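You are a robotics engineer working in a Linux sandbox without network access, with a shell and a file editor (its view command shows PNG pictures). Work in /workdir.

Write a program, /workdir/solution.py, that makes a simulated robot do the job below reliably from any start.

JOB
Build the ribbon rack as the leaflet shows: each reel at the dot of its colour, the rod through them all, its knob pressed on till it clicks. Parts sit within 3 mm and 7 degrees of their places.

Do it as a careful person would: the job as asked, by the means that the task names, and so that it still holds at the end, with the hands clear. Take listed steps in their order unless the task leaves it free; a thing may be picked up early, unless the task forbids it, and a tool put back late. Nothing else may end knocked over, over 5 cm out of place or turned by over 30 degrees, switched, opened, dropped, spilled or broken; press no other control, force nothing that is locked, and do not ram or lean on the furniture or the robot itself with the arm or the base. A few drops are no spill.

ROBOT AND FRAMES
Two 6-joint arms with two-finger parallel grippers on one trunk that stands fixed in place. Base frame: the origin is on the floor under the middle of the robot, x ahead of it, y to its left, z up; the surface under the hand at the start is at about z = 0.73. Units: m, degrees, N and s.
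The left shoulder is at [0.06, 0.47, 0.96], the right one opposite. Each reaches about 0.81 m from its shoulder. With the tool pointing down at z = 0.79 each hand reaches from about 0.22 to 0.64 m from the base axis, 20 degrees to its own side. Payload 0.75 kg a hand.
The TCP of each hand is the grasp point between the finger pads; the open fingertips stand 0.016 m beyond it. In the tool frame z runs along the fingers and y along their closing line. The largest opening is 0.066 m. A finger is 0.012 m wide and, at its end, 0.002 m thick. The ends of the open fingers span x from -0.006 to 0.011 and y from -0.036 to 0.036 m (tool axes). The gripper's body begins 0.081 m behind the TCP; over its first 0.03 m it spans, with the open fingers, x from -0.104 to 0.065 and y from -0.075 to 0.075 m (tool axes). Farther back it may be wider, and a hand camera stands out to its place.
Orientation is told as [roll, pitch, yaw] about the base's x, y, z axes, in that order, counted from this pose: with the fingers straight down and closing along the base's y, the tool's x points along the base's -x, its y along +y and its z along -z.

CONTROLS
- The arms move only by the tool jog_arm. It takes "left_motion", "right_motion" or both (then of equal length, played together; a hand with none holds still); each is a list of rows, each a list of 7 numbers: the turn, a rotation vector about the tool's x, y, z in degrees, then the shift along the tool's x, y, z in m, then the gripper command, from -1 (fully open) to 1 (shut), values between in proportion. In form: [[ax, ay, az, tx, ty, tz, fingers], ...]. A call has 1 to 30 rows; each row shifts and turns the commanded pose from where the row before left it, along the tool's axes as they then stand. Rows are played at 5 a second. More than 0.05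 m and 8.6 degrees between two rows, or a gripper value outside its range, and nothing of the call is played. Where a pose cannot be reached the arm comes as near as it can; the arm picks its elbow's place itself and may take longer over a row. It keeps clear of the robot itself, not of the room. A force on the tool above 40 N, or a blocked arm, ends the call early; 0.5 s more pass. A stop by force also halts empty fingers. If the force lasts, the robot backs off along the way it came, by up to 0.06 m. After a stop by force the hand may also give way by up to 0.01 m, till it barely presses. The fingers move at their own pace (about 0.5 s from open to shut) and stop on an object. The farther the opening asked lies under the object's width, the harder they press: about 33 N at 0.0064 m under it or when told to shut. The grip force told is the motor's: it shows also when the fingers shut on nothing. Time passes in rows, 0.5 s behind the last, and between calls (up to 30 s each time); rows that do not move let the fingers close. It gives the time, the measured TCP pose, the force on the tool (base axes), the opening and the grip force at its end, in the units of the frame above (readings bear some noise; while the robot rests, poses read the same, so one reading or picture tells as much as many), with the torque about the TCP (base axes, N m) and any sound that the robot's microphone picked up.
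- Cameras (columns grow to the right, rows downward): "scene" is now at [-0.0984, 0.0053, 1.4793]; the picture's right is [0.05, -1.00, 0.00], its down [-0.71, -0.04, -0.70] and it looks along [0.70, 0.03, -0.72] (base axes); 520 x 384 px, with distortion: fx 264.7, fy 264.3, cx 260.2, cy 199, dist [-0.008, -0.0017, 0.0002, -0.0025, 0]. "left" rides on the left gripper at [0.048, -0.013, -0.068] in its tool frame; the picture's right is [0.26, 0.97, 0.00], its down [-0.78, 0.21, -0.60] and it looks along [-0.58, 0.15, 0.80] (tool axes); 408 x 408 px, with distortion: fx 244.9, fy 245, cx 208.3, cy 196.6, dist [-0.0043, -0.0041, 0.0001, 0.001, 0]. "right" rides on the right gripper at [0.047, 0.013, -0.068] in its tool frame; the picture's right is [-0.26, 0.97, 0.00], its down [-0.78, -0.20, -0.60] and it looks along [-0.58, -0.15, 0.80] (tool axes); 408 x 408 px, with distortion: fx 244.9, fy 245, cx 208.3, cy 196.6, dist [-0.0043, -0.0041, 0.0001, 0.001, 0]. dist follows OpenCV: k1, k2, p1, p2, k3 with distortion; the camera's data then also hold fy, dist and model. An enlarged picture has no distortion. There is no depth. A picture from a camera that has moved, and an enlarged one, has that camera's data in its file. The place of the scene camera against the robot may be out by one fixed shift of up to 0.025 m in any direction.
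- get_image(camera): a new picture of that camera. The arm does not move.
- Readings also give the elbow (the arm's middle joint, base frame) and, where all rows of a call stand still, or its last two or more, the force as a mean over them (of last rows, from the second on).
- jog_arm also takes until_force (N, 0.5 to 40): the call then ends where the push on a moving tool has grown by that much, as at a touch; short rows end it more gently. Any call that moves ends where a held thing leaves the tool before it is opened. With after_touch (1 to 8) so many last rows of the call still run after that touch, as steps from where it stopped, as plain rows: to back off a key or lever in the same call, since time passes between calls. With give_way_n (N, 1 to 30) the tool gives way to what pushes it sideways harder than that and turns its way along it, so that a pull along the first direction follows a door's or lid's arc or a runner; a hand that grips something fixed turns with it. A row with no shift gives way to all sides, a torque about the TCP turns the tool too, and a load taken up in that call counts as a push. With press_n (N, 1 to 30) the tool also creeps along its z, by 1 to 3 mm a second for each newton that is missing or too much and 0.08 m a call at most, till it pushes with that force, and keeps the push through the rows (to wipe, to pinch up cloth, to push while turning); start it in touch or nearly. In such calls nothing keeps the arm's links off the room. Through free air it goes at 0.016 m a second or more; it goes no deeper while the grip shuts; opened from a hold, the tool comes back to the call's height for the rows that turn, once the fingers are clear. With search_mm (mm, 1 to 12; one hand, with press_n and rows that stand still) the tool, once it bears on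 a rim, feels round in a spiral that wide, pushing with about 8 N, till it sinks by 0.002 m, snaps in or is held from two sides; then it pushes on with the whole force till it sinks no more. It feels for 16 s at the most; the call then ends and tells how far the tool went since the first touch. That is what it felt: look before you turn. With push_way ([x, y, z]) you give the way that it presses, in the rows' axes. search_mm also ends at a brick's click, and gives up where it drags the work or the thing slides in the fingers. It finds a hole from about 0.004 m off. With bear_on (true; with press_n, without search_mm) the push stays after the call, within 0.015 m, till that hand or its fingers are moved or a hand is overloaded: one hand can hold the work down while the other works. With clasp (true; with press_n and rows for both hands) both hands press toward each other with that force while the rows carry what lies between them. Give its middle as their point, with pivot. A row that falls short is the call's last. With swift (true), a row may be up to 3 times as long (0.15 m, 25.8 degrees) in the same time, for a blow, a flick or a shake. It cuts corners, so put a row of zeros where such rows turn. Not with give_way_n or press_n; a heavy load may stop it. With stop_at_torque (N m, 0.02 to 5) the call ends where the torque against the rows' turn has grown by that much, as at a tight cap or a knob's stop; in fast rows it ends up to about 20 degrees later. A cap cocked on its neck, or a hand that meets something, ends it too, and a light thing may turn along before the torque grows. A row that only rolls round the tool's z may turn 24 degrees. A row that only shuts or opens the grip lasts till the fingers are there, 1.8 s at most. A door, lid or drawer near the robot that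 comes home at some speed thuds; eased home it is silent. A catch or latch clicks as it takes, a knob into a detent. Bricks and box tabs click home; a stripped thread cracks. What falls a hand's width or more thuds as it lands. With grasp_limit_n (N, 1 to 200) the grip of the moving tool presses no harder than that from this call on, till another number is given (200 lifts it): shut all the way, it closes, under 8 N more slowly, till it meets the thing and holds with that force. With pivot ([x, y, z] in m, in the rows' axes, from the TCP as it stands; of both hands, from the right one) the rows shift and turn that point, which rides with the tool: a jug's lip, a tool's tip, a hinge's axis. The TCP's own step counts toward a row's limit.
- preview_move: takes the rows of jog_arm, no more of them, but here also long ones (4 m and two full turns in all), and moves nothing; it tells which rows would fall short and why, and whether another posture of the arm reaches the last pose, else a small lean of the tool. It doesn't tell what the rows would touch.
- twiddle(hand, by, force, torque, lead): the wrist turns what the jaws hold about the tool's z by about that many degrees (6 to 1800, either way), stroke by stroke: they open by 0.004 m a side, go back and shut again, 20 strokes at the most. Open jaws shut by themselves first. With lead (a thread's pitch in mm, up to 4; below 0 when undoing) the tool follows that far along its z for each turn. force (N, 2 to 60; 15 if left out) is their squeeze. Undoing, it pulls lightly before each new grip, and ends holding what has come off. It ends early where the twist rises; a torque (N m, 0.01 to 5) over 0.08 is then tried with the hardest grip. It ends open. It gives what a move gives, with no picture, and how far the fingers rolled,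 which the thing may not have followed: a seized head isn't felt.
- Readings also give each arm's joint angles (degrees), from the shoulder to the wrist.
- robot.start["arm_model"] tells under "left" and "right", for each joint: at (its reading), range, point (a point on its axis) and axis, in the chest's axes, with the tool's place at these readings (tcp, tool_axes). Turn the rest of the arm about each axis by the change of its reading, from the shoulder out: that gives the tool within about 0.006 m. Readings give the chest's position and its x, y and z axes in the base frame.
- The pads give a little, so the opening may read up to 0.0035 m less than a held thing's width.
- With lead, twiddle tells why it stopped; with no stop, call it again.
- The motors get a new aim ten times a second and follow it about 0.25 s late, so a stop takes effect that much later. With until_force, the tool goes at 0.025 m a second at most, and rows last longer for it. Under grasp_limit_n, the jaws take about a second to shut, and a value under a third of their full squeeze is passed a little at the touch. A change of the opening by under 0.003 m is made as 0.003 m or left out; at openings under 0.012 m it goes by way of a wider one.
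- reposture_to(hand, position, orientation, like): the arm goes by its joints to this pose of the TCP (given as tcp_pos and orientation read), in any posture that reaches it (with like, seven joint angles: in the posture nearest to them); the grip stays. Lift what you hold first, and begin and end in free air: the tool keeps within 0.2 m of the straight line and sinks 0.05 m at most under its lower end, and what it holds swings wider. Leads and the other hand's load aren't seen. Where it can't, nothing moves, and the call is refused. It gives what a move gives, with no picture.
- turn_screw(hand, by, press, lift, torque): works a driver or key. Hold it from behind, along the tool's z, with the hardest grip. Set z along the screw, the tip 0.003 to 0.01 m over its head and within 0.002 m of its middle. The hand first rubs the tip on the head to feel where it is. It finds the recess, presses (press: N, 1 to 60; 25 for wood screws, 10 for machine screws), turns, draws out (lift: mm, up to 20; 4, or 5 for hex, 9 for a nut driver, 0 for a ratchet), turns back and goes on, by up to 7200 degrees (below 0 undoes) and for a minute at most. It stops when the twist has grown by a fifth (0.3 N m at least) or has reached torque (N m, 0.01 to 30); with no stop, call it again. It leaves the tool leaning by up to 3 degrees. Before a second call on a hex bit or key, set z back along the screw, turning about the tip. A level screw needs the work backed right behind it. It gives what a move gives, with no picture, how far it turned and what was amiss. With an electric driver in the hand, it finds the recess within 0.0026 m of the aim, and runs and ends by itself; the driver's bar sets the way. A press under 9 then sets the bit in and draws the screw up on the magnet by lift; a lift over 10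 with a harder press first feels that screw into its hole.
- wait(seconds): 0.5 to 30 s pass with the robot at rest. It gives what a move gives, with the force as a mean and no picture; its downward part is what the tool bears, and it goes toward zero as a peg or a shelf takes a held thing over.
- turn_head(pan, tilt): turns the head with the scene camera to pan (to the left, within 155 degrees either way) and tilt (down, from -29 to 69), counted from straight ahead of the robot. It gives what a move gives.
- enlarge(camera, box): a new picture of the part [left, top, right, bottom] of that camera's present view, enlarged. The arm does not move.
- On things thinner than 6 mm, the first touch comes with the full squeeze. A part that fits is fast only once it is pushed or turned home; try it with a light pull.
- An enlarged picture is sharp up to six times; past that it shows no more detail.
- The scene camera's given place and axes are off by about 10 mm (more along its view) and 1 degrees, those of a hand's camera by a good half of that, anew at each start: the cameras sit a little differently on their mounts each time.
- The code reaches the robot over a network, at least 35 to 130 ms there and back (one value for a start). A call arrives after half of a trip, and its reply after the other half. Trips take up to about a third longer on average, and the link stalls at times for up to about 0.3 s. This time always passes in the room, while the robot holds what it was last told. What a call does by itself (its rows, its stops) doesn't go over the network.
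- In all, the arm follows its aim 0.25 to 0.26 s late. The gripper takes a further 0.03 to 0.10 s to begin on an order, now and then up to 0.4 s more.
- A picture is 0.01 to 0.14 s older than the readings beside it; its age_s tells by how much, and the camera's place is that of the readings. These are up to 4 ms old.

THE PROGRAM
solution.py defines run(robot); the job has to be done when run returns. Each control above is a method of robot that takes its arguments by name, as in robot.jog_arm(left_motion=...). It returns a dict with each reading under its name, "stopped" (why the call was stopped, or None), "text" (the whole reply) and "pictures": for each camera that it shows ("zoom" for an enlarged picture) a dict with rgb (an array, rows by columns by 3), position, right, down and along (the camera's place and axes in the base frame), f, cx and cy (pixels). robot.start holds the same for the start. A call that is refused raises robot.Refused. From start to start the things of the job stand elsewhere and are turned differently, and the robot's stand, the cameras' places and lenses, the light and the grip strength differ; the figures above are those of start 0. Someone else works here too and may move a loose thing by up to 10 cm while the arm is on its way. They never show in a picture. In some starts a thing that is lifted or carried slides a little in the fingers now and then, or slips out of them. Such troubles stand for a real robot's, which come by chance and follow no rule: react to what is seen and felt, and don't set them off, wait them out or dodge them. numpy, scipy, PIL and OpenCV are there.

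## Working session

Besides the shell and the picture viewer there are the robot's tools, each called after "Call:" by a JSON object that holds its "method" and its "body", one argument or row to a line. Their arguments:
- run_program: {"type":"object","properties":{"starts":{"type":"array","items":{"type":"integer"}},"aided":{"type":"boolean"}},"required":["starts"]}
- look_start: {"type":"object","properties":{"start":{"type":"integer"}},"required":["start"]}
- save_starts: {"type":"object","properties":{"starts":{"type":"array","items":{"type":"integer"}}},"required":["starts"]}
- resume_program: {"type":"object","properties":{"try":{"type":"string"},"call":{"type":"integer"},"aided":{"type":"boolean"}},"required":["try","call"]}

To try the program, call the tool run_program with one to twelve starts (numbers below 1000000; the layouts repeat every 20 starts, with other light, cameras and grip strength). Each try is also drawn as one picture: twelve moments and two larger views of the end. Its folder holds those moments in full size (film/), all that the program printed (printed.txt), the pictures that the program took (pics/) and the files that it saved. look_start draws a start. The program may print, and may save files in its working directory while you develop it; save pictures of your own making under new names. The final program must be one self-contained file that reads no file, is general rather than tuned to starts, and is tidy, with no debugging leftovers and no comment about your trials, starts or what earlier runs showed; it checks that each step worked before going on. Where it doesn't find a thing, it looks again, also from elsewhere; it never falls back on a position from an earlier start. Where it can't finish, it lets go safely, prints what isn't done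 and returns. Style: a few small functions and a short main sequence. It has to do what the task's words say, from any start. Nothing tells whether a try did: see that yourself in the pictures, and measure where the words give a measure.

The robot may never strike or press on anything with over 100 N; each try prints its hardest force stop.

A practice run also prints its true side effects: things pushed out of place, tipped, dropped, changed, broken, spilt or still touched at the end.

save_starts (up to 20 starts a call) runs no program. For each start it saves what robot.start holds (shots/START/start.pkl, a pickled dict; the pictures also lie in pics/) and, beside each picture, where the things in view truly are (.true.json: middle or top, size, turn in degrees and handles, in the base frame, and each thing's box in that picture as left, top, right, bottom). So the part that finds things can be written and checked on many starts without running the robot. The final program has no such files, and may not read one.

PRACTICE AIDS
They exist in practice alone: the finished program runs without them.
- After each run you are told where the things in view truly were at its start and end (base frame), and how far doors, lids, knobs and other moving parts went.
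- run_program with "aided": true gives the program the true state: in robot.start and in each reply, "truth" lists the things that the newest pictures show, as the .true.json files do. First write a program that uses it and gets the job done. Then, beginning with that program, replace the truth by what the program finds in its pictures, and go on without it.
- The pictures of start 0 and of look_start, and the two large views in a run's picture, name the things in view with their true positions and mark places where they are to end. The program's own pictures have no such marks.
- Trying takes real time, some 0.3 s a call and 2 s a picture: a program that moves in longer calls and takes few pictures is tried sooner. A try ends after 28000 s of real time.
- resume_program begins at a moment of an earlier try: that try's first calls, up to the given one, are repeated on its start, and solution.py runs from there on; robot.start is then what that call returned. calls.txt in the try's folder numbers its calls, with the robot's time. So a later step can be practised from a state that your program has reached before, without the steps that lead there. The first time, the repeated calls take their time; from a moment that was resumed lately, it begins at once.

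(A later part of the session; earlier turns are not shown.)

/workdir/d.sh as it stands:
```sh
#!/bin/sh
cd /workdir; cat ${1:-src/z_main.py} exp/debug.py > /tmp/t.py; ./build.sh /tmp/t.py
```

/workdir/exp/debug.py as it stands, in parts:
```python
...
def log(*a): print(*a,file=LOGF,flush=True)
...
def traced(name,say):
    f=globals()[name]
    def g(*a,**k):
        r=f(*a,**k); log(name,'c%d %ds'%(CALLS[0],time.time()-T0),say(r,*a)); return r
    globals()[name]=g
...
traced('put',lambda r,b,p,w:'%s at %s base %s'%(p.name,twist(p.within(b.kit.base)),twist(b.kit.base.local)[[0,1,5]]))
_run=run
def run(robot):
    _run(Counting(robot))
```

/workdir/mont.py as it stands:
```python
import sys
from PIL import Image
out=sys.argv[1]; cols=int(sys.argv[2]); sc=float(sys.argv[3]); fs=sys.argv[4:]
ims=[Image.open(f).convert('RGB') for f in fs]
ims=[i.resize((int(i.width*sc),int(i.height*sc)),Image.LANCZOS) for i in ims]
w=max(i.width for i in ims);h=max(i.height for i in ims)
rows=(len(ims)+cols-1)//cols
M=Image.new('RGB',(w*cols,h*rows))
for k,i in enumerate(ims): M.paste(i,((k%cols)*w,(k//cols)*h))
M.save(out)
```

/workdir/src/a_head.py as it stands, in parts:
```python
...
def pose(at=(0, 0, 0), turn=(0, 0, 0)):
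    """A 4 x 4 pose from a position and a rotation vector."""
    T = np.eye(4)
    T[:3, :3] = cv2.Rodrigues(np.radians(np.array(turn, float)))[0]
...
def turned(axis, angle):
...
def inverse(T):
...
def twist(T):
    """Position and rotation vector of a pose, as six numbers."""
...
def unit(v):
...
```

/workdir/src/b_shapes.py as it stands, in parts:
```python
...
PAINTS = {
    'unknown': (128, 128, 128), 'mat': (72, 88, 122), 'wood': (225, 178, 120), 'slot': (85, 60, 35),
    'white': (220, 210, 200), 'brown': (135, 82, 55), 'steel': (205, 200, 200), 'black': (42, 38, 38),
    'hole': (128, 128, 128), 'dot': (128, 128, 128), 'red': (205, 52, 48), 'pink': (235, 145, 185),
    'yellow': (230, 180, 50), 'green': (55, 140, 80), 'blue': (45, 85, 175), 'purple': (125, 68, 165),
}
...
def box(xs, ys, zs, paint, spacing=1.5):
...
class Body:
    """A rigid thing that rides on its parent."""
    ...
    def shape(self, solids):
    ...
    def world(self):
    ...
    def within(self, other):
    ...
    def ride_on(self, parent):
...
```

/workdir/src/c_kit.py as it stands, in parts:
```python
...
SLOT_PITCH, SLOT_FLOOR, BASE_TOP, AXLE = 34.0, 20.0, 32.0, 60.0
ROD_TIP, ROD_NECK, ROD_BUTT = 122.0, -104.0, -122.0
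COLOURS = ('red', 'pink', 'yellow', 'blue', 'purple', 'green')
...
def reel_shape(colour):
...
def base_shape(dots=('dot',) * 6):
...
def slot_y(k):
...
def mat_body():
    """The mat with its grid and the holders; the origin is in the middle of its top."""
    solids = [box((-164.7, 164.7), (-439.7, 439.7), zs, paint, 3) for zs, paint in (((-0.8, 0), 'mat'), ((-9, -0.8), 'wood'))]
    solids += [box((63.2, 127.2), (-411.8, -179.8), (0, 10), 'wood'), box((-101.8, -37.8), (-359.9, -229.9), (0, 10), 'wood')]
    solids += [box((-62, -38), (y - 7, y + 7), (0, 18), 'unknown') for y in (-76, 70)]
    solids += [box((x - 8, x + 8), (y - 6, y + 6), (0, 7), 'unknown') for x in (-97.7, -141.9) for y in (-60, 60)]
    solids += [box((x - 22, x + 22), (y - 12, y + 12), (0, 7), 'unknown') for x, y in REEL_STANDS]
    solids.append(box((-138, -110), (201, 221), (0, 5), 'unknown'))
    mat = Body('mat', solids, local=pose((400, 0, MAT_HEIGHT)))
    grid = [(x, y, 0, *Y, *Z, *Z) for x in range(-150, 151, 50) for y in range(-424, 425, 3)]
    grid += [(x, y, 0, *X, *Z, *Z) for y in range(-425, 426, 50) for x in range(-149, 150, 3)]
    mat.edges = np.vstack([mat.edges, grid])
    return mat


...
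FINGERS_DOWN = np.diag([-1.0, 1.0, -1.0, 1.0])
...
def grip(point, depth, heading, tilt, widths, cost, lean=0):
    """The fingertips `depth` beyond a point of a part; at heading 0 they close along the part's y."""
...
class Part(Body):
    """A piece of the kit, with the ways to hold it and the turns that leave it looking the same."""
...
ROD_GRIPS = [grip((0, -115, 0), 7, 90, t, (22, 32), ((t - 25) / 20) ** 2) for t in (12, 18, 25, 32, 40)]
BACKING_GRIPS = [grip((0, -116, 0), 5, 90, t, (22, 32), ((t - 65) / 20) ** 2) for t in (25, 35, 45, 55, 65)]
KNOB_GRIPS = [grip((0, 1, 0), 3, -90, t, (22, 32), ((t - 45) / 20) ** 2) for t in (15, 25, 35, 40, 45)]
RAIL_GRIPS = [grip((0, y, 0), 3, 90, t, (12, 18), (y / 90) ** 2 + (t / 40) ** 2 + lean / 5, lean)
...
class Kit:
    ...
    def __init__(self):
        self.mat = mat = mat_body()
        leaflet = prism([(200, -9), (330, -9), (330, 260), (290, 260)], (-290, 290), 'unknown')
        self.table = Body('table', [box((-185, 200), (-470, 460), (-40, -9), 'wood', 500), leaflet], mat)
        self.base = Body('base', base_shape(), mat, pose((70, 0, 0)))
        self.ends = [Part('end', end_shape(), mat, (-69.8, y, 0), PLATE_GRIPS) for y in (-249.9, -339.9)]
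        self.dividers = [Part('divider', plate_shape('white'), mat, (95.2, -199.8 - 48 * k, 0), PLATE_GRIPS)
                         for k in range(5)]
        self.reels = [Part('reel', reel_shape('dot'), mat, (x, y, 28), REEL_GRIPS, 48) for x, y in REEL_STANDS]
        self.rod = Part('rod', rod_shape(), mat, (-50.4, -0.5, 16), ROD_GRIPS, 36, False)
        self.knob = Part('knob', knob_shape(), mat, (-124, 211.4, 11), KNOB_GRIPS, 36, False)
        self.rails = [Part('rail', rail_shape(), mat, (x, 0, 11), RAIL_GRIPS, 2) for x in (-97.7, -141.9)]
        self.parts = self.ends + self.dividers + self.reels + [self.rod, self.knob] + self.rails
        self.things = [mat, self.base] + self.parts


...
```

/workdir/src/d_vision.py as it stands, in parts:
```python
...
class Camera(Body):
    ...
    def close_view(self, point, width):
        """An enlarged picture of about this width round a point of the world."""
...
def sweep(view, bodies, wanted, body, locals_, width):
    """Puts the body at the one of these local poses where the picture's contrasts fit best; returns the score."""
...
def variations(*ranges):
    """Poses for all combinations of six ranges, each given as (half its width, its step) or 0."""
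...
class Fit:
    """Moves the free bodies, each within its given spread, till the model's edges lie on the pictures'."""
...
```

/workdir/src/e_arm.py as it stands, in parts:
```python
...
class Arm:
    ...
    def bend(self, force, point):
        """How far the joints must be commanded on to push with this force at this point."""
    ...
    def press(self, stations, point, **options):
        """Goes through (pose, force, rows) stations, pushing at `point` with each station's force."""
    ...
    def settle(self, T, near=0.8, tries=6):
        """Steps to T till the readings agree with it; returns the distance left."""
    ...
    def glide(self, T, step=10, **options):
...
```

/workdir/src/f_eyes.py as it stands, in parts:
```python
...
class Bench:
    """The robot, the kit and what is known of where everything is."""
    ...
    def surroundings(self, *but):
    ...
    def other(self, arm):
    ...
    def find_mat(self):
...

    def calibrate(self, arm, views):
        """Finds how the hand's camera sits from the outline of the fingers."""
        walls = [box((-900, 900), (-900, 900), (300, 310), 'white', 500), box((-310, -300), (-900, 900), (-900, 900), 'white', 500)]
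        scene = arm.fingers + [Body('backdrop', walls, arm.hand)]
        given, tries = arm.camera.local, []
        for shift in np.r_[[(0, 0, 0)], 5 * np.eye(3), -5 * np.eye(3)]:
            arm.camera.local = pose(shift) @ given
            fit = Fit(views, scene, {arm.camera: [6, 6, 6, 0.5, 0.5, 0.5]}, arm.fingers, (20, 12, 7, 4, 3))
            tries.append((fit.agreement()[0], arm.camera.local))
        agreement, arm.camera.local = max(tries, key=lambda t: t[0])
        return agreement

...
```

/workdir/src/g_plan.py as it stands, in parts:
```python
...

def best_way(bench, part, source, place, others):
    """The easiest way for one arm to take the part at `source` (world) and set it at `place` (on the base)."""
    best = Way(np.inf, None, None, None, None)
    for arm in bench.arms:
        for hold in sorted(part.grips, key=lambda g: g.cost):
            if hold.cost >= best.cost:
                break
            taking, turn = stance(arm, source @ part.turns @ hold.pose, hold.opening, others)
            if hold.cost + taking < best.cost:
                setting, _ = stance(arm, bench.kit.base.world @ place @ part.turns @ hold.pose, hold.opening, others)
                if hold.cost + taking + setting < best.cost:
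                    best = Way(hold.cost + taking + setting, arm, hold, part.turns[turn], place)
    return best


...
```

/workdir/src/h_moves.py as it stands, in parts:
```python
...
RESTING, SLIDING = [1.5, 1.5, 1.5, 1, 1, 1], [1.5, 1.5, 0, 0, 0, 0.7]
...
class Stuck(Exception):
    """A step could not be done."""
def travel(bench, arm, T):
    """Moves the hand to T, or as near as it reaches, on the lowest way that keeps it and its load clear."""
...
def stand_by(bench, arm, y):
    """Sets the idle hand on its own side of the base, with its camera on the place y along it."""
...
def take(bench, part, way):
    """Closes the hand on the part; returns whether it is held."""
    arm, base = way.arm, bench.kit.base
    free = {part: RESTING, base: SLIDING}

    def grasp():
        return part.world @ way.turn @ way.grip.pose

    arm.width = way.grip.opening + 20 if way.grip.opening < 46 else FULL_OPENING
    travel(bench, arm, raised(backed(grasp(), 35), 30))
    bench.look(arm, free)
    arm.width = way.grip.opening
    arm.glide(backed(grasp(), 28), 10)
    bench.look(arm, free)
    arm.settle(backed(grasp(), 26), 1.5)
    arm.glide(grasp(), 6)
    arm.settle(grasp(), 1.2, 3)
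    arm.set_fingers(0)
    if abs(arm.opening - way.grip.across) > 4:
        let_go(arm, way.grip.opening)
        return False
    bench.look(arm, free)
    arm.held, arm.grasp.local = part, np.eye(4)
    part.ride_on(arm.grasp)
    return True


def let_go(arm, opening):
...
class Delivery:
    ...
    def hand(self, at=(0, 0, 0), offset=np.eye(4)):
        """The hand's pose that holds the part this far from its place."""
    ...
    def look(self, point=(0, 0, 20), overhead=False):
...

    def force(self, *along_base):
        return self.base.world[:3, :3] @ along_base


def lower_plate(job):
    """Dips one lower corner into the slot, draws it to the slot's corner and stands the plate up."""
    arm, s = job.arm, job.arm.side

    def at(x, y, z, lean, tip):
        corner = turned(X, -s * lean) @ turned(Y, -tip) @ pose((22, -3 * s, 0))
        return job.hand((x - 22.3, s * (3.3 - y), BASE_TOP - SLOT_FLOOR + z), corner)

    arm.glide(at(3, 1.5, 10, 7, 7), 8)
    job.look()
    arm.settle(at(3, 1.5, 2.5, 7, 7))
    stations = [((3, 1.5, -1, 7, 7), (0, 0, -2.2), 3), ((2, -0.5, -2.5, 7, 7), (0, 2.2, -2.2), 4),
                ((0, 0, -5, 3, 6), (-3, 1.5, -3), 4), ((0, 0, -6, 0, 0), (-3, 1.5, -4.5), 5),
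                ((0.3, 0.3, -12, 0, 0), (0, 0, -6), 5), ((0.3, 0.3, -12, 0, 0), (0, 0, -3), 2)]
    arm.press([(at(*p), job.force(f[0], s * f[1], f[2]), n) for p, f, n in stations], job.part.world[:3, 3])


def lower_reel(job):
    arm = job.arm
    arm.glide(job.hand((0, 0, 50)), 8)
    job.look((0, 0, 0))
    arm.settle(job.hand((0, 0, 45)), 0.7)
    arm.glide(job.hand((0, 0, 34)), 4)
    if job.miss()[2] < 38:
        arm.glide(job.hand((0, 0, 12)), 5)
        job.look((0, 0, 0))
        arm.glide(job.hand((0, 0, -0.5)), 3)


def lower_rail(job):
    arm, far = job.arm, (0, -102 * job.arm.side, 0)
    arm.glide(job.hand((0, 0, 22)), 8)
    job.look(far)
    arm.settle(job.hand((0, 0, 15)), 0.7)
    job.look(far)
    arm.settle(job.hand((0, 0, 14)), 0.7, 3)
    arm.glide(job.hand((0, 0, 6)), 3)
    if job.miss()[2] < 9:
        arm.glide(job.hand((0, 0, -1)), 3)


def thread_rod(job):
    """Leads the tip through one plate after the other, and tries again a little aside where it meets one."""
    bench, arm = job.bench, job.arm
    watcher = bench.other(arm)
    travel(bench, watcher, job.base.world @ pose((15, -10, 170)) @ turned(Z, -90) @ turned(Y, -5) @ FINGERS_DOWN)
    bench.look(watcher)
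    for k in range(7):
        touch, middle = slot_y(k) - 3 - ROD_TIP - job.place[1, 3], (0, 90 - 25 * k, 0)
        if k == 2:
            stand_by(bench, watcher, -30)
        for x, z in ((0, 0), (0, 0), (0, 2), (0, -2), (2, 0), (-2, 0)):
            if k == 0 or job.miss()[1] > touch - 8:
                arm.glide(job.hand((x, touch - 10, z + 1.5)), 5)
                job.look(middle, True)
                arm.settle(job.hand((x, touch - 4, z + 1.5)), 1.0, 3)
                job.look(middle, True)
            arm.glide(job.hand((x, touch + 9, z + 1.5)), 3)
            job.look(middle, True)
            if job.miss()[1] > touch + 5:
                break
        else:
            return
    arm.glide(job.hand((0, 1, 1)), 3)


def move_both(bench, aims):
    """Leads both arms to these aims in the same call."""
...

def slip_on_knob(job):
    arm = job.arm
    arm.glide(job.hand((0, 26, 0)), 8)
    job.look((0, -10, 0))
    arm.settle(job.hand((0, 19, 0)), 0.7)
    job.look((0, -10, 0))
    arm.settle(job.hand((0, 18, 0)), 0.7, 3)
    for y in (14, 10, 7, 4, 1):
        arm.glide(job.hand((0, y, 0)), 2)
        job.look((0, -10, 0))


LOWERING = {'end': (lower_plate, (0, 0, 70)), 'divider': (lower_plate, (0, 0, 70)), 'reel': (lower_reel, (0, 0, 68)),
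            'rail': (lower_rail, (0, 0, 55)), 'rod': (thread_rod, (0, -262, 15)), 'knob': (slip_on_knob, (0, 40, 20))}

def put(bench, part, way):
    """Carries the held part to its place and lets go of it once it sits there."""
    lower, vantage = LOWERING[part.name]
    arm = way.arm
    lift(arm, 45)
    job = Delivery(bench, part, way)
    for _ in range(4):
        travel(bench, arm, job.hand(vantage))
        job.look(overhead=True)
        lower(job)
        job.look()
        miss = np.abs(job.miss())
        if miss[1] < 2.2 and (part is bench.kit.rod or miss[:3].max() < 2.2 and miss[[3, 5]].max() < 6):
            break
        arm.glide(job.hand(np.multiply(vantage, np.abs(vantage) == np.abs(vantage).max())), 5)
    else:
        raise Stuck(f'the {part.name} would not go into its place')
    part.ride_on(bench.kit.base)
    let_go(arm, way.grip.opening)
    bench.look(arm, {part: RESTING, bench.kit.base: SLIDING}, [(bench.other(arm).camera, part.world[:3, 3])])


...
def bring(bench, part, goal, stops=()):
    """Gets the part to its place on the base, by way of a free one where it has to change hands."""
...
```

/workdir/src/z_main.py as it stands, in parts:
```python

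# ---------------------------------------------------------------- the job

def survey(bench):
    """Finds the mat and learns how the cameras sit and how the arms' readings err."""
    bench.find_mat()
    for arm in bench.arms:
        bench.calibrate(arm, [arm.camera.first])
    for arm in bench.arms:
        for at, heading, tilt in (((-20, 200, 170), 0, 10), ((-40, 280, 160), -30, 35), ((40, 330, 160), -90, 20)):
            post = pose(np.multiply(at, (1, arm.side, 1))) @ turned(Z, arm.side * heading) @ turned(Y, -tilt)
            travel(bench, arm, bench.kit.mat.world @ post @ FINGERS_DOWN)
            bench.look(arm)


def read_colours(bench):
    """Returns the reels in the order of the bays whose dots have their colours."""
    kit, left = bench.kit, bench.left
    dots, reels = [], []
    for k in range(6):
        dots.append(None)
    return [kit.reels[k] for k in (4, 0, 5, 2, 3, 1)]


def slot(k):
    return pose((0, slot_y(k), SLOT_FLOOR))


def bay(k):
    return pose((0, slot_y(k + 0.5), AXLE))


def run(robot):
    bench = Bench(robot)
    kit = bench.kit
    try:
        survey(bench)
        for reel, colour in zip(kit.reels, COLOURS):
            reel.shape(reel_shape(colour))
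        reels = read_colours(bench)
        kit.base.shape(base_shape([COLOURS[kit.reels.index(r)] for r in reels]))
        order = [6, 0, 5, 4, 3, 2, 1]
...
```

View /workdir/pics/m1.png

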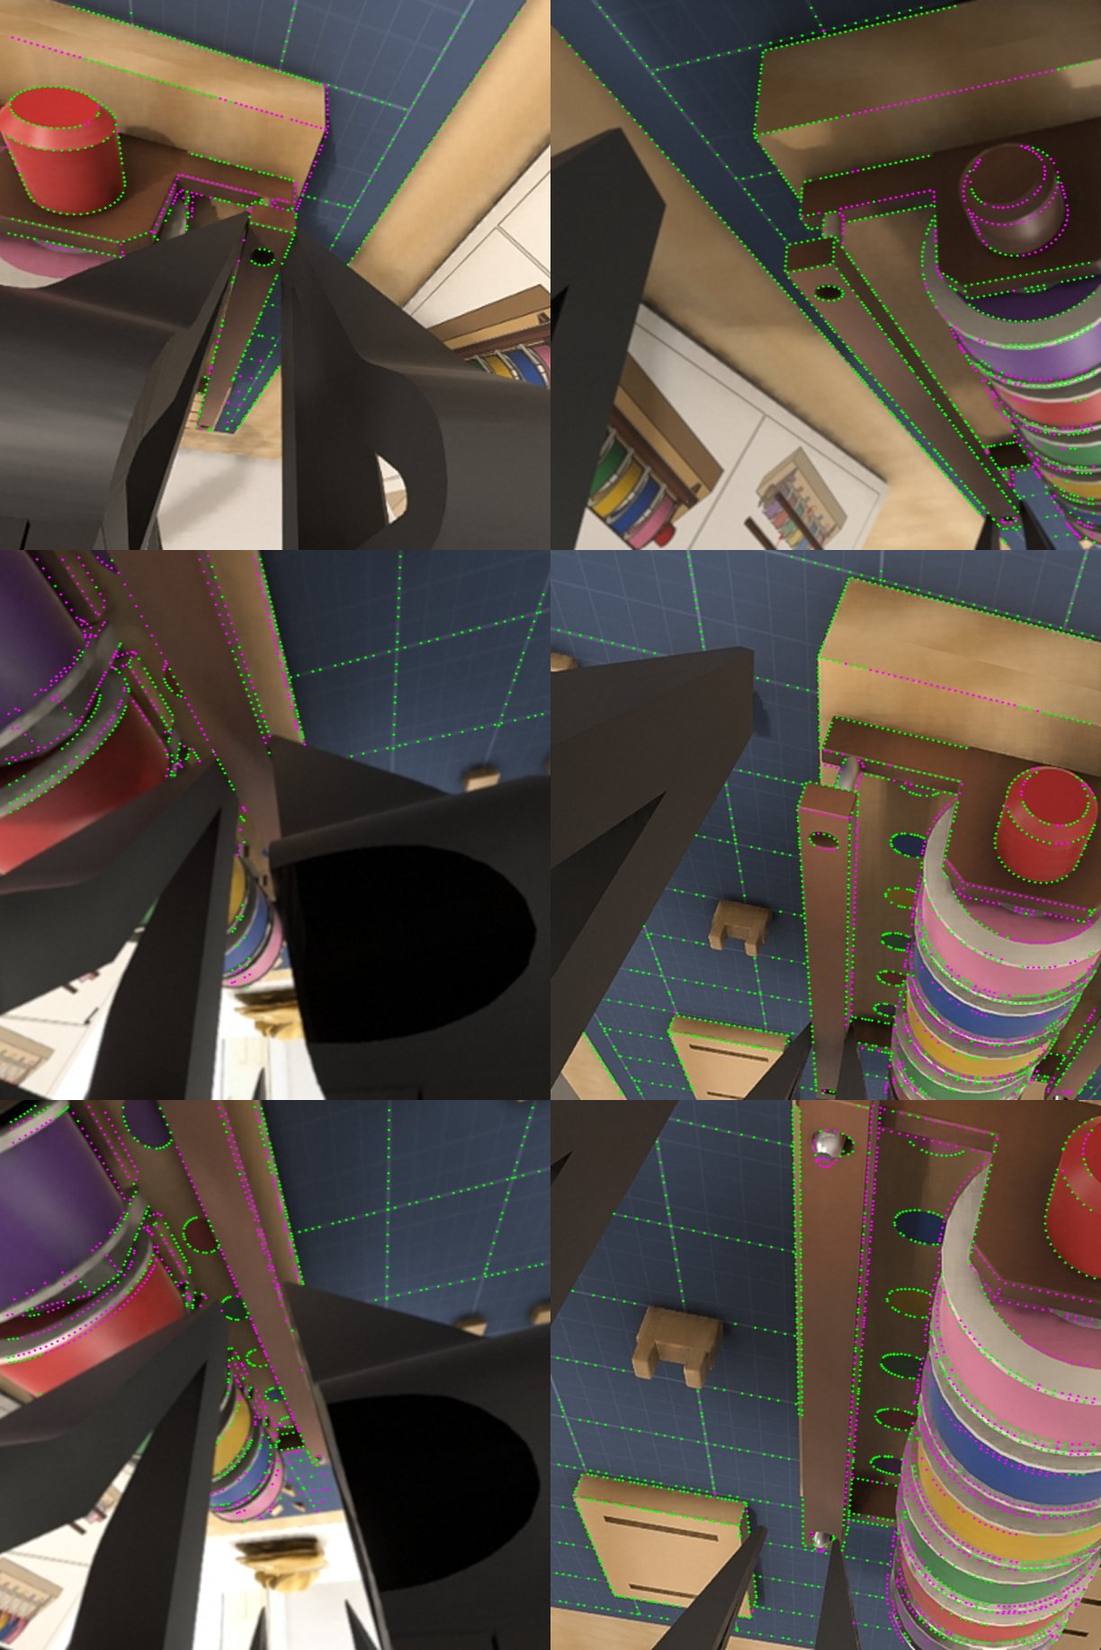

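```bash
cd /workdir
python3 - <<'E'
def sub(f,a,b):
    s=open(f).read(); assert s.count(a)==1,(f,a,s.count(a)); open(f,'w').write(s.replace(a,b))
sub('src/c_kit.py',"box((x - 8, x + 8), (y - 6, y + 6), (0, 7), 'unknown') for x in (-97.7","box((x - 11, x + 11), (y - 6, y + 6), (0, 12), 'unknown') for x in (-97.7")
sub('src/c_kit.py',"BACKING_GRIPS = [grip((0, -116, 0), 5, 90, t, (22, 32), ((t - 65) / 20) ** 2) for t in (25, 35, 45, 55, 65)]\n",
"BACKING_GRIPS = [grip((0, -116, 0), 5, 90, t, (22, 32), ((t - 60) / 20) ** 2) for t in (30, 40, 50, 60)]\n")
s=open('src/h_moves.py').read()
a=s.index('def slip_on_knob'); b=s.index('LOWERING = ')
s=s[:a]+'''def press_on_knob(job):
    """Slips the knob over the rod's tip, with the other hand behind the rod's head, and presses till it clicks."""
    bench, arm, rod = job.bench, job.arm, job.bench.kit.rod
    backing = best_way(bench, rod, rod.world, rod.within(job.base), bench.surroundings(rod), BACKING_GRIPS)
    if backing.arm is not bench.other(arm) or not take(bench, rod, backing):
        return False
    arm.glide(job.hand((0, 24, 0)), 8)
    job.look((0, -10, 0), True)
    arm.settle(job.hand((0, 18, 1)), 0.7)
    arm.glide(job.hand((0, 1, 1)), 2)
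    job.look((0, -10, 0), True)
    rests, clicked = [a.aim for a in bench.arms], False
    for push in (14, 20, 25, 30, 35, 39) if job.part.within(rod)[1, 3] < ROD_TIP + 2 else ():
        bends = [a.bend(job.force(0, -a.side * push, 0), job.part.world[:3, 3]) for a in bench.arms]
        heard = str(move_both(bench, np.add(rests, bends)).get('heard'))
        clicked = 'snap' in heard or 'click' in heard
        move_both(bench, rests)
        if clicked:
            break
    rod.ride_on(job.base)
    let_go(backing.arm, backing.grip.opening)
    return clicked


'''+s[b:]
s=s.replace("(slip_on_knob, (0, 40, 20))","(press_on_knob, (0, 40, 20))")
s=s.replace("""        lower(job)
        job.look()
        miss = np.abs(job.miss())
        if miss[1] < 2.2 and (part is bench.kit.rod or miss[:3].max() < 2.2 and miss[[3, 5]].max() < 6):
            break
""","""        if lower(job):
            break
""")
s=s.replace("""    def force(self""","""    def seated(self):
        self.look()
        miss = np.abs(self.miss())
        return miss[:3].max() < 2.2 and miss[[3, 5]].max() < 6

    def force(self""")
s=s.replace("job.part.world[:3, 3])\n\n\ndef lower_reel","job.part.world[:3, 3])\n    return job.seated()\n\n\ndef lower_reel")
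s=s.replace("        arm.glide(job.hand((0, 0, -0.5)), 3)\n","        arm.glide(job.hand((0, 0, -0.5)), 3)\n    return job.seated()\n")
s=s.replace("        arm.glide(job.hand((0, 0, -1)), 3)\n","        arm.glide(job.hand((0, 0, -1)), 3)\n    return job.seated()\n")
s=s.replace("""        else:
            return
    arm.glide(job.hand((0, 1, 1)), 3)
""","""        else:
            return False
    arm.glide(job.hand((0, 1, 1)), 3)
    job.look()
    return job.miss()[1] > -3
""")
s+='''

def draw_base(bench):
    """Draws the base by one of its wedges to where both hands reach all of it well."""
    base = bench.kit.base
    for _ in range(4):
        x, y, _, _, _, yaw = twist(base.local)
        if 42 < x < 70 and abs(y) < 25 and abs(yaw) < 6:
            return
        goal = inverse(base.local) @ pose((54, np.clip(y, -12, 12), 0))
        dx, dy, _, _, _, turn = twist(goal)
        drag = np.array([dx, dy, np.radians(turn) * 75])
        drag = 6 * unit(drag) * (1, 1, 75)
        grips = [grip((-19, y, 36.5), 0, 0, t, (22, 32), abs(drag[2] + 19 * drag[1] + y * drag[0]) / 60)
                 for y in slot_y(np.arange(6) + 0.5) for t in (20, 30, 40, 48)]
        way = best_way(bench, base, base.world, goal, bench.surroundings(base), grips)
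        if way.arm is None:
            return
        arm, force = way.arm, base.world[:3, :3] @ np.r_[drag[:2], 0]
        stand_by(bench, bench.other(arm), 0)
        if take(bench, base, way):
            start, end = arm.hand.local, base.world @ goal @ arm.hand.within(base)
            arm.press([(start, force, 3), (end, force, 18), (end, 0 * force, 3)], start[:3, 3])
            base.ride_on(bench.kit.mat)
            x, y, _, _, _, yaw = twist(base.local)
            base.local = pose((x, y, 0), yaw * Z)
            let_go(arm, way.grip.opening)
            bench.find_base()
'''
open('src/h_moves.py','w').write(s)
sub('src/g_plan.py',"def best_way(bench, part, source, place, others):","def best_way(bench, part, source, place, others, grips=None):")
sub('src/g_plan.py',"sorted(part.grips,","sorted(grips or part.grips,")
sub('src/c_kit.py',"self.base = Body('base', base_shape(), mat, pose((70, 0, 0)))","self.base = Part('base', base_shape(), mat, (70, 0, 0), [], 1, False)")
sub('src/h_moves.py',"free = {part: RESTING, base: SLIDING}","free = {part: RESTING, base: SLIDING}")
sub('src/f_eyes.py',"""    def calibrate(""","""    def find_base(self):
        kit = self.kit
        view = self.head.close_view(kit.base.world[:3, 3], 450)
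        Fit([view], self.bodies, {self.head: [1, 1, 1, 0.2, 0.2, 0.2]}, [kit.mat], (7, 4, 3))
        sweep(view, self.bodies, [kit.base], kit.base, kit.base.local @ variations((30, 2), (30, 2), 0, 0, 0, (20, 2)), 4)
        return Fit([view], self.bodies, {kit.base: [5, 5, 0, 0, 0, 3]}, [kit.base], (7, 4, 3))

    def calibrate(""")
open('src/z_main.py','w').write('''# ---------------------------------------------------------------- the job

def post(at, heading, tilt):
    return pose(at) @ turned(Z, heading) @ turned(Y, -tilt) @ FINGERS_DOWN


def survey(bench):
    """Finds the mat and learns how the cameras sit and how the arms' readings err."""
    bench.find_mat()
    for arm in bench.arms:
        bench.calibrate(arm, [arm.camera.first])
    for arm in bench.arms:
        for (x, y, z), heading, tilt in (((-20, 200, 170), 0, 10), ((-40, 280, 160), -30, 35), ((40, 330, 160), -90, 20)):
            travel(bench, arm, bench.kit.mat.world @ post((x, arm.side * y, z), arm.side * heading, tilt))
            bench.look(arm)


def read_colours(bench, spots, posts):
    """Names the colours of six spots, given as (body, point, radius), looking from one post after the other."""
    seen = {}
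    for T in posts:
        travel(bench, bench.left, T)
        bench.look(bench.left, {bench.kit.base: [4, 4, 0, 0, 0, 2]})
        colours = {k: bench.colour(bench.views[0], *spot) for k, spot in enumerate(spots)}
        seen.update({k: colour for k, colour in colours.items() if colour is not None})
        if len(seen) == len(spots):
            apart = np.log([seen[k] + 25 for k in range(6)])[:, None] - np.log([np.add(PAINTS[c], 25) for c in COLOURS])
            costs = ((apart - 0.6 * apart.mean(2, keepdims=True)) ** 2).sum(2)
            return [COLOURS[k] for k in linear_sum_assignment(costs)[1]]
    raise Stuck('the colours could not be seen')


def match_reels(bench):
    """Returns the reels in the order of the dots that have their colours."""
    kit = bench.kit
    colours = read_colours(bench, [(reel, (0, 0, 0), 20) for reel in kit.reels],
                           [kit.mat.world @ post((x, y, 190), 0, 25) for x, y in ((-30, 290), (20, 250), (20, 340), (-80, 320))])
    for reel, colour in zip(kit.reels, colours):
        reel.shape(reel_shape(colour))
    dots = read_colours(bench, [(kit.base, (-34, slot_y(k + 0.5), BASE_TOP), 4) for k in range(6)],
                        [kit.base.world @ post((x, y, 160), 0, 25) for x, y in ((-10, 0), (-30, 50), (-30, -30), (-70, 10))])
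    kit.base.shape(base_shape(dots))
    return [kit.reels[colours.index(dot)] for dot in dots]


def slot(k):
    return pose((0, slot_y(k), SLOT_FLOOR))


def bay(k):
    return pose((0, slot_y(k + 0.5), AXLE))


def run(robot):
    bench = Bench(robot)
    kit = bench.kit
    try:
        survey(bench)
        reels = match_reels(bench)
        draw_base(bench)
        order = [6, 0, 5, 4, 3, 2, 1]
        for n, plate in enumerate(kit.ends + kit.dividers):
            bring(bench, plate, slot(order[n]), [slot(k) for k in order[n + 1:]])
        for n, reel in enumerate(reels):
            bring(bench, reel, bay(n), [bay(k) for k in range(n + 1, 6)])
        bring(bench, kit.rod, pose((0, -1, 59)))
        bring(bench, kit.knob, pose((0, 116, 59)))
        for rail, x in zip(kit.rails, (50, -50)):
            bring(bench, rail, pose((x, 0, 48)))
    except Stuck as trouble:
        print('Not done:', trouble)
''')
s=open('exp/debug.py').read()
s=s.replace("_run=run\n","""traced('read_colours',lambda r,*a:str(r))
traced('draw_base',lambda r,b:'%s'%twist(b.kit.base.local))
traced('move_both',lambda r,b,a:'%s %s %s'%(b.left.force,b.right.force,r.get('heard')))
_run=run
""")
open('exp/debug.py','w').write(s)
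E
./d.sh
```

```text
(no output)
```

Call:
{"method": "run_program", "body": {
  "starts": [5,6,7]
}}

```text
start 5: the program ran to its end; ended at 175 s after 123 calls; force stops 0; side effects: none; picture: runs/026_start5/film.png
truly, at the start (base frame, m): ribbon rack base middle [0.524, 0.048, 0.759], turned -94.0 degrees; rack end middle [0.361, -0.269, 0.766], turned -88.0 degrees; rack end middle [0.364, -0.359, 0.766], turned -88.0 degrees; rack divider middle [0.524, -0.213, 0.766], turned -88.0 degrees; rack divider middle [0.525, -0.261, 0.766], turned -88.0 degrees; rack divider middle [0.527, -0.309, 0.766], turned -88.0 degrees; rack divider middle [0.529, -0.357, 0.766], turned -88.0 degrees; rack divider middle [0.531, -0.405, 0.766], turned -88.0 degrees; ribbon reel middle [0.37, 0.287, 0.767], turned 2.0 degrees; ribbon reel middle [0.497, 0.217, 0.767], turned 2.0 degrees; ribbon reel middle [0.367, 0.362, 0.767], turned 2.0 degrees; ribbon reel middle [0.492, 0.367, 0.767], turned 2.0 degrees; ribbon reel middle [0.372, 0.212, 0.767], turned 2.0 degrees; ribbon reel middle [0.495, 0.292, 0.767], turned 2.0 degrees; reel rod middle [0.371, -0.019, 0.755], turned -178.0 degrees; guide rail middle [0.324, -0.02, 0.75], turned -88.0 degrees
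truly, at the end (base frame, m): ribbon rack base middle [0.485, 0.005, 0.759], turned -88.0 degrees; rack end middle [0.398, -0.226, 0.766], turned -89.0 degrees; rack end middle [0.364, -0.359, 0.766], turned -88.0 degrees; rack divider middle [0.524, -0.213, 0.766], turned -88.0 degrees; rack divider middle [0.525, -0.261, 0.766], turned -88.0 degrees; rack divider middle [0.527, -0.309, 0.766], turned -88.0 degrees; rack divider middle [0.529, -0.357, 0.766], turned -88.0 degrees; rack divider middle [0.531, -0.405, 0.766], turned -88.0 degrees; ribbon reel middle [0.37, 0.287, 0.767], turned 2.0 degrees; ribbon reel middle [0.497, 0.217, 0.767], turned 2.0 degrees; ribbon reel middle [0.367, 0.362, 0.767], turned 2.0 degrees; ribbon reel middle [0.492, 0.366, 0.767], turned 2.0 degrees; ribbon reel middle [0.372, 0.212, 0.767], turned 2.0 degrees; ribbon reel middle [0.495, 0.292, 0.767], turned 2.0 degrees; reel rod middle [0.371, -0.019, 0.755], turned -178.0 degrees; guide rail middle [0.324, -0.02, 0.75], turned -88.0 degrees
Not done: the end would not go into its place

start 6: the program ran to its end; ended at 34 s after 25 calls; force stops 0; side effects: none; picture: runs/026_start6/film.png
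truly, at the start (base frame, m): ribbon rack base middle [0.488, -0.016, 0.759], turned -87.0 degrees; rack end middle [0.351, -0.306, 0.766], turned -91.0 degrees; rack end middle [0.349, -0.396, 0.766], turned -91.0 degrees; rack divider middle [0.517, -0.259, 0.766], turned -91.0 degrees; rack divider middle [0.516, -0.307, 0.766], turned -91.0 degrees; rack divider middle [0.515, -0.355, 0.766], turned -91.0 degrees; rack divider middle [0.514, -0.403, 0.766], turned -91.0 degrees; rack divider middle [0.513, -0.451, 0.766], turned -91.0 degrees; ribbon reel middle [0.39, 0.249, 0.767], turned -1.0 degrees; ribbon reel middle [0.513, 0.172, 0.767], turned -1.0 degrees; ribbon reel middle [0.391, 0.324, 0.767], turned -1.0 degrees; ribbon reel middle [0.516, 0.322, 0.767], turned -1.0 degrees; ribbon reel middle [0.388, 0.174, 0.767], turned -1.0 degrees; ribbon reel middle [0.515, 0.247, 0.767], turned -1.0 degrees; reel rod middle [0.374, -0.057, 0.755], turned 179.0 degrees; guide rail middle [0.327, -0.055, 0.75], turned -91.0 degrees
truly, at the end (base frame, m): ribbon rack base middle [0.488, -0.016, 0.759], turned -87.0 degrees; rack end middle [0.351, -0.306, 0.766], turned -91.0 degrees; rack end middle [0.349, -0.396, 0.766], turned -91.0 degrees; rack divider middle [0.517, -0.259, 0.766], turned -91.0 degrees; rack divider middle [0.516, -0.307, 0.766], turned -91.0 degrees; rack divider middle [0.515, -0.355, 0.766], turned -91.0 degrees; rack divider middle [0.514, -0.403, 0.766], turned -91.0 degrees; rack divider middle [0.513, -0.451, 0.766], turned -91.0 degrees; ribbon reel middle [0.39, 0.249, 0.767], turned -1.0 degrees; ribbon reel middle [0.513, 0.172, 0.767], turned -1.0 degrees; ribbon reel middle [0.391, 0.324, 0.767], turned -1.0 degrees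; ribbon reel middle [0.516, 0.322, 0.767], turned -1.0 degrees; ribbon reel middle [0.388, 0.174, 0.767], turned -1.0 degrees; ribbon reel middle [0.515, 0.247, 0.767], turned -1.0 degrees; reel rod middle [0.374, -0.057, 0.755], turned 179.0 degrees; guide rail middle [0.327, -0.055, 0.75], turned -91.0 degrees
Not done: the colours could not be seen

start 7: the program ran to its end; ended at 1112 s after 907 calls; force stops 0; side effects: none; picture: runs/026_start7/film.png
truly, at the start (base frame, m): ribbon rack base middle [0.479, -0.061, 0.759], turned -90.0 degrees; rack end middle [0.353, -0.31, 0.766], turned -90.0 degrees; rack end middle [0.353, -0.4, 0.766], turned -90.0 degrees; rack divider middle [0.518, -0.261, 0.766], turned -90.0 degrees; rack divider middle [0.518, -0.309, 0.766], turned -90.0 degrees; rack divider middle [0.518, -0.357, 0.766], turned -90.0 degrees; rack divider middle [0.518, -0.405, 0.766], turned -90.0 degrees; rack divider middle [0.518, -0.453, 0.766], turned -90.0 degrees; ribbon reel middle [0.384, 0.245, 0.767], turned 0.0 degrees; ribbon reel middle [0.508, 0.169, 0.767], turned 0.0 degrees; ribbon reel middle [0.384, 0.32, 0.767], turned 0.0 degrees; ribbon reel middle [0.509, 0.319, 0.767], turned 0.0 degrees; ribbon reel middle [0.383, 0.17, 0.767], turned 0.0 degrees; ribbon reel middle [0.509, 0.244, 0.767], turned 0.0 degrees; reel rod middle [0.373, -0.061, 0.755], turned 180.0 degrees; guide rail middle [0.326, -0.06, 0.75], turned -90.0 degrees
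truly, at the end (base frame, m): ribbon rack base middle [0.479, -0.063, 0.759], turned -90.0 degrees; rack end middle [0.478, 0.039, 0.786], turned -90.0 degrees; rack end middle [0.48, -0.165, 0.786], turned -90.0 degrees; rack divider middle [0.478, 0.005, 0.786], turned -90.0 degrees; rack divider middle [0.479, -0.029, 0.786], turned -89.0 degrees; rack divider middle [0.479, -0.063, 0.786], turned -90.0 degrees; rack divider middle [0.479, -0.131, 0.786], turned -90.0 degrees; ribbon reel middle [0.477, 0.022, 0.799], turned 0.0 degrees; ribbon reel middle [0.478, -0.012, 0.799], turned 0.0 degrees; ribbon reel middle [0.479, -0.045, 0.799], turned 0.0 degrees; ribbon reel middle [0.48, -0.081, 0.799], turned 0.0 degrees; ribbon reel middle [0.479, -0.114, 0.799], turned 0.0 degrees; ribbon reel middle [0.479, -0.147, 0.799], turned 1.0 degrees; reel rod middle [0.479, -0.065, 0.798], turned -179.0 degrees; guide rail middle [0.528, -0.063, 0.787], turned -90.0 degrees; guide rail middle [0.43, -0.062, 0.787], turned 90.0 degrees
```

```bash
cd /workdir; cut -c1-200 runs/026_start5/log.txt | head -36; echo; cut -c1-200 runs/026_start6/log.txt; echo; grep -v "^  s" runs/026_start7/log.txt | cut -c1-150
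```

```text
  s001 c7 survey l 0.96 | hand 22.0/0.8
  s002 c9 survey l 0.93 | hand 1.9/0.2
  s003 c11 survey l 0.88 | hand 0.8/0.5
  s004 c13 survey r 0.96 | hand 20.0/1.8
  s005 c15 survey r 0.94 | hand 1.5/0.4
  s006 c17 survey r 0.86 | hand 0.7/0.3
  s007 c19 read_colours l 0.97 | hand 1.4/0.4 | base 0.7/0.1 (1.00 104)
  s008 c21 read_colours l 0.97 | hand 1.0/0.3 | base 0.2/0.0 (0.95 111)
  s009 c23 read_colours l 0.99 | hand 0.9/0.2 | base 0.2/0.2 (1.00 32)
  s010 c25 read_colours l 0.95 | hand 0.6/0.2 | base 0.2/0.2 (0.99 78)
read_colours c25 31s ['red', 'pink', 'yellow', 'blue', 'purple', 'green']
  s011 c27 read_colours l 0.89 | hand 1.3/0.2 | base 0.1/0.1 (0.88 281)
  s012 c29 read_colours l 0.92 | hand 0.5/0.1 | base 0.3/0.0 (0.89 264)
  s013 c31 read_colours l 0.90 | hand 0.6/0.2 | base 0.5/0.0 (0.88 301)
  s014 c33 read_colours l 0.95 | hand 0.4/0.2 | base 0.3/0.0 (0.94 324)
read_colours c33 40s ['purple', 'red', 'green', 'yellow', 'blue', 'pink']
  s015 c35 stand_by r 0.90 | hand 1.0/0.1 | base 0.3/0.0 (0.97 231)
  s016 c37 take l 0.96 | hand 0.6/0.3 | base 0.1/0.1 (0.96 369)
  s017 c39 take l 0.95 | hand 0.8/0.1 | base 0.2/0.0 (0.95 325)
  s018 c43 take l 0.90 | hand 0.3/0.6 | base 0.2/0.0 (0.91 227)
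take c43 52s True open 21.7 grip err [-0.6 -0.0  0.3 -0.2 -0.6 -0.2]
draw_base c47 69s [64.9 18.9  0.0  0.0 -0.0 -0.1]
plan c47 69s end cost 7.3 right tilt 42 at [-8.6  0.0 43.8] -> y 0
  s019 c50 stand_by l 0.92 | hand 1.1/0.5 | base 0.3/0.0 (0.99 262)
  s020 c53 take r 0.95 | hand 0.9/0.4 | end 0.2/0.1 (0.90 41) | base 0.3/0.1 (0.98 43)
  s021 c55 take r 0.89 | hand 0.7/0.2 | end 1.1/0.8 (0.85 82) | base 0.1/0.1 (0.95 19)
  s022 c59 take r 0.82 | hand 0.3/0.0 | end 1.1/0.4 (0.58 76) | base 0.1/0.0 (1.00 12)
take c59 87s True open 4.9 grip err [ 0.9 -0.0 -0.2 -0.1 -0.2  0.8]
   STOPPED 62 stopped in row 6 (right hand): the held thing left the tool; the commanded pose is now the measured one
   TEXT 62 stopped in row 6 (right hand): the held thing left the tool; the commanded pose is now the measured one
  s023 c65 put r 0.66 | hand 1.1/0.3 | grasp 0.2/0.2 (0.01 111) | base 0.5/0.1 (0.93 303) miss [ -47.8 -177.1   51.8   -1.2   -6.3   -2.6]
  s024 c68 lower_plate r 0.10 | hand 0.0/0.0 | grasp 0.7/0.6 (0.03 321) | base 0.4/0.2 (0.10 650) miss [ 3.2 -1.5 21.3  6.4 -7.0  0.2]
  s025 c77 seated r 0.10 | hand 0.0/0.0 | grasp 0.5/0.8 (0.02 190) | base 0.3/0.0 (0.09 731) miss [-3.0 -0.5 -6.9 -0.1  0.3 -0.3]
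  s026 c82 put r 0.53 | hand 1.9/0.5 | grasp 0.4/1.2 (0.07 163) | base 0.3/0.2 (0.69 786) miss [-0.6  1.2 71.5 -0.0 -0.2  0.9]
  s027 c85 lower_plate r 0.32 | hand 0.0/0.0 | grasp 0.7/0.9 (0.06 315) | base 0.5/0.2 (0.41 611) miss [ 3.1 -0.3 25.6  6.9 -5.9 -0.6]
  s028 c94 seated r 0.82 | hand 1.4/0.4 | grasp 2.2/0.6 (0.06 187) | base 1.3/0.2 (0.98 768) miss [-3.2 -0.9 -8.3 -0.2  0.2 -0.3]

  s001 c7 survey l 0.94 | hand 2.4/3.8
  s002 c9 survey l 0.91 | hand 1.7/0.7
  s003 c11 survey l 0.85 | hand 1.7/0.5
  s004 c13 survey r 0.98 | hand 6.6/1.6
  s005 c15 survey r 0.95 | hand 0.6/0.1
  s006 c17 survey r 0.90 | hand 1.2/0.6
  s007 c19 read_colours l 0.94 | hand 1.0/0.2 | base 0.5/0.0 (1.00 92)
  s008 c21 read_colours l 0.97 | hand 1.1/0.2 | base 0.3/0.1 (1.00 62)
  s009 c23 read_colours l 0.98 | hand 1.6/0.3 | base 0.4/0.0 (1.00 17)
  s010 c25 read_colours l 0.93 | hand 1.2/0.2 | base 0.6/0.1 (1.00 64)

read_colours c25 32s ['red', 'pink', 'yellow', 'blue', 'purple', 'green']
read_colours c31 38s ['purple', 'red', 'green', 'yellow', 'blue', 'pink']
draw_base c31 38s [55.8  0.4  0.0  0.0 -0.0  0.2]
plan c31 38s end cost 5.9 right tilt 42 at [-8.6  0.0 43.8] -> y 102
take c41 55s True open 5.3 grip err [ 0.1  0.1  0.1  0.3 -0.5 -0.3]
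put c63 94s end at [  0.2 101.4  19.7  -1.1   0.2  -0.5] base [55.4  0.2  0.1]
plan c63 94s end cost 3.3 right tilt 0 at [ 2.8  0.0 46.0] -> y -102
   TEXT 66 right hand out of reach, approached as far as the arm can: row 2 (row 2: the arm would meet the other arm; short by 0.005 m and 1.0 degrees
take c82 118s True open 5.3 grip err [ 5.4 -0.3 -2.0 -1.0  0.2  0.4]
put c104 157s end at [  -0.1 -103.0   19.0   -0.6   -0.1    0.1] base [54.7 -2.5  0.4]
plan c104 157s divider cost 3.0 right tilt 50 at [-10.5   0.0  42.4] -> y 68
take c115 170s True open 5.3 grip err [ 0.1 -0.1 -0.2 -0.2  0.3  0.4]
put c133 206s divider at [-0.3 68.0 19.8  0.0  0.1 -0.2] base [55.1 -2.5  0.4]
plan c133 206s divider cost 2.9 right tilt 19 at [-2.8  0.0 46.0] -> y 34
take c149 220s True open 5.3 grip err [-1.1 -0.3 -1.1 -0.9 -0.2  0.5]
put c171 260s divider at [ 0.4 34.4 19.8 -0.3 -0.1 -0.3] base [55.1 -2.5  0.5]
plan c171 260s divider cost 2.6 right tilt 19 at [-2.8  0.0 46.0] -> y 0
take c188 278s True open 5.3 grip err [ 0.8  0.3 -0.5  1.3 -0.0 -0.3]
put c209 318s divider at [ 0.3  0.3 19.8 -0.0  0.1 -0.5] base [55.2 -2.9  0.4]
plan c209 318s divider cost 2.3 right tilt 10 at [-0.0  0.0 46.2] -> y -34
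take c224 332s True open 5.3 grip err [-0.4 -0.2 -0.0 -0.9 -0.3  0.2]
put c242 372s divider at [  0.1 -33.8  19.8   0.1  -0.1  -0.4] base [55.0 -2.9  0.4]
plan c242 372s divider cost 2.1 right tilt 10 at [-0.0  0.0 46.2] -> y -68
take c257 388s True open 5.3 grip err [-1.1 -0.1 -0.6 -0.6 -0.3  0.0]
put c276 430s divider at [  0.2 -67.6  19.8   0.3  -0.2  -0.1] base [54.8 -2.7  0.4]
plan c276 431s reel cost 5.4 left tilt 15 at [0.0 0.5 8.5] -> y 85
take c286 445s True open 54.9 grip err [-0.0 -0.1 -0.0 -0.3 -0.1 -0.0]
put c312 480s reel at [-1.1 84.5 60.0 -0.0 -0.6  0.3] base [54.9 -2.4  0.4]
plan c312 480s reel cost 2.1 right tilt 24 at [-0.0 -0.7  8.4] -> y -85
take c323 493s True open 54.9 grip err [-0.1  0.0  0.8 -0.2  0.0 -0.1]
put c349 534s reel at [ -0.2 -84.7  59.7   0.3  -0.3  -0.0] base [55.2 -2.3  0.4]
plan c349 534s reel cost 5.5 left tilt 15 at [0.0 0.5 8.5] -> y 85
take c360 549s True open 54.6 grip err [ 0.3 -0.1 -0.2 -0.3 -0.0  0.2]
put c385 588s reel at [-0.4 84.8 59.9 -0.0  0.4 -0.4] base [55.0 -2.4  0.4]
plan c385 588s reel cost 2.2 right tilt 24 at [-0.0 -0.7  8.4] -> y -51
take c398 603s True open 54.6 grip err [ 2.8 -0.0  2.8  0.1  2.6 -0.0]
put c421 640s reel at [ -0.8 -50.9  59.7   0.3  -0.4   0.0] base [55.1 -2.7  0.4]
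plan c421 640s reel cost 4.3 left tilt 32 at [-0.0 -1.9  8.3] -> y -17
take c438 657s True open 54.9 grip err [-0.7 -0.1  0.1 -0.0 -0.6  0.2]
put c464 703s reel at [  0.2 -17.9  59.7   0.4   0.6   0.1] base [55.2 -2.1  0.5]
plan c464 703s reel cost 3.0 left tilt 24 at [-0.0 -0.7  8.4] -> y 17
take c482 723s True open 54.6 grip err [ 0.6 -0.1 -0.0 -0.4 -0.1  0.3]
put c508 768s reel at [-0.8 18.3 59.7  0.2 -0.5  0.1] base [55.1 -2.2  0.4]
plan c508 768s reel cost 2.3 left tilt 24 at [-0.0 -0.7  8.4] -> y 51
take c521 784s True open 54.9 grip err [ 0.1 -0.1 -0.1 -0.3  0.2  0.1]
put c546 826s reel at [-0.8 51.0 59.7  0.1 -0.2  0.0] base [55.2 -2.1  0.5]
plan c546 826s reel cost 1.6 left tilt 15 at [0.0 0.5 8.5] -> y 85
take c558 844s True open 54.6 grip err [-0.1  0.1  0.4  0.5 -0.2 -0.0]
put c583 892s reel at [-0.8 85.2 59.7 -0.2  0.4  1.1] base [55.1 -2.5  0.4]
plan c583 892s rod cost 1.3 right tilt 18 at [  -0.0 -115.1    9.4] -> y -1
take c596 907s True open 20.6 grip err [1.4 0.3 1.1 0.2 0.5 0.4]
put c650 1055s rod at [ 1.3 -1.8 59.4  0.7  0.1  0.1] base [55.1 -2.6  0.3]
plan c650 1055s knob cost 3.0 left tilt 40 at [-0.0  7.2 11.8] -> y 116
take c659 1067s True open 21.0 grip err [ 0.6  0.0  1.0 -0.0  0.3  0.2]
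take c675 1096s True open 20.6 grip err [ 0.1  0.3  0.7 -0.0 -0.0 -0.4]
move_both c690 1147s [-1.9 16.6  1.9] [ -0.6 -14.4   2.2] None
move_both c691 1153s [-3.2  2.3  1.6] [-0.1 -0.8  3.9] None
   TEXT 692 heard: snap
move_both c692 1159s [-1.7 21.5  1.4] [ -0.9 -19.9   1.5] snap
move_both c693 1164s [-1.1  0.5  0.8] [-0.3 -0.7  2.7] None
put c699 1178s knob at [  0.4 115.8  59.0  -0.1   0.2   0.0] base [55.0 -2.5  0.4]
plan c699 1178s rail cost 3.3 right tilt 14 at [ -0.0 -40.7  13.3] -> y 0
take c710 1192s True open 10.9 grip err [-1.2  0.6 -2.2  0.1  0.5  0.3]
put c757 1280s rail at [51.6 -2.7 46.0 -0.4  0.3 -0.3] base [54.9 -2.4  0.3]
plan c757 1281s rail cost 5.0 right tilt 14 at [ -0.0 -40.7  13.3] -> y 0
take c772 1298s True open 10.9 grip err [-2.7  1.0 -2.8  0.9  0.5 -0.3]
put c823 1392s rail at [51.6 -1.9 46.0  0.2  0.1 -0.4] base [54.9 -2.2  0.8]
plan c823 1392s rail cost 5.3 right tilt 14 at [ -0.0 -40.7  13.3] -> y 0
take c840 1426s False open 17.8 grip err [ -0.7  -1.5 -28.2   0.0  -0.3   0.2]
plan c840 1426s rail cost 4.4 right tilt 14 at [ -0.0 -40.7  13.3] -> y 0
take c854 1466s False open 17.8 grip err [  0.8  -0.1 -25.4   0.3  -0.1   0.3]
plan c854 1466s rail cost 2.9 right tilt 7 at [ 1.8  2.8 12.9] -> y 0
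take c865 1480s True open 10.9 grip err [ 3.2  0.4  2.2 -0.9  0.4 -0.0]
put c907 1565s rail at [-49.1   1.3  47.3  -0.3   0.0   0.0] base [55.1 -2.1  0.5]
```

```bash
cd /workdir; sed -n 56,66p runs/026_start5/calls.txt | tr '\n' ';'; python3 - <<'E'
import collections
rows=[l.split() for l in open('/workdir/runs/026_start7/calls.txt')]
t=0;tot=collections.Counter();n=collections.Counter();prev=None
for r in rows:
    try: tt=float(r[1])
    except: continue
    key=(prev if prev in('get_image','enlarge') else 'move',r[3])
    tot[key]+=tt-t;n[key]+=1;t=tt;prev=r[3]
for k in tot: print(k,n[k],round(tot[k]),round(tot[k]/n[k],2))
E
cd runs/026_start5; python3 ../../mont.py ../../pics/m1.png 1 0.8 s022* s023*
```

```text
56 88.4 s jog_arm;57 90.2 s jog_arm;58 91.5 s jog_arm;59 91.6 s get_image;60 93.3 s jog_arm;61 94.8 s jog_arm;62 96.7 s jog_arm;63 96.8 s get_image;64 97.0 s enlarge;65 97.1 s enlarge;66 103.0 s jog_arm;('move', 'wait') 1 1 1.4
('move', 'get_image') 214 24 0.11
('get_image', 'get_image') 3 0 0.13
('get_image', 'jog_arm') 105 267 2.54
('move', 'jog_arm') 329 528 1.61
('get_image', 'enlarge') 111 30 0.27
('enlarge', 'enlarge') 34 4 0.11
('enlarge', 'jog_arm') 108 254 2.35
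('enlarge', 'get_image') 2 2 1.2
```

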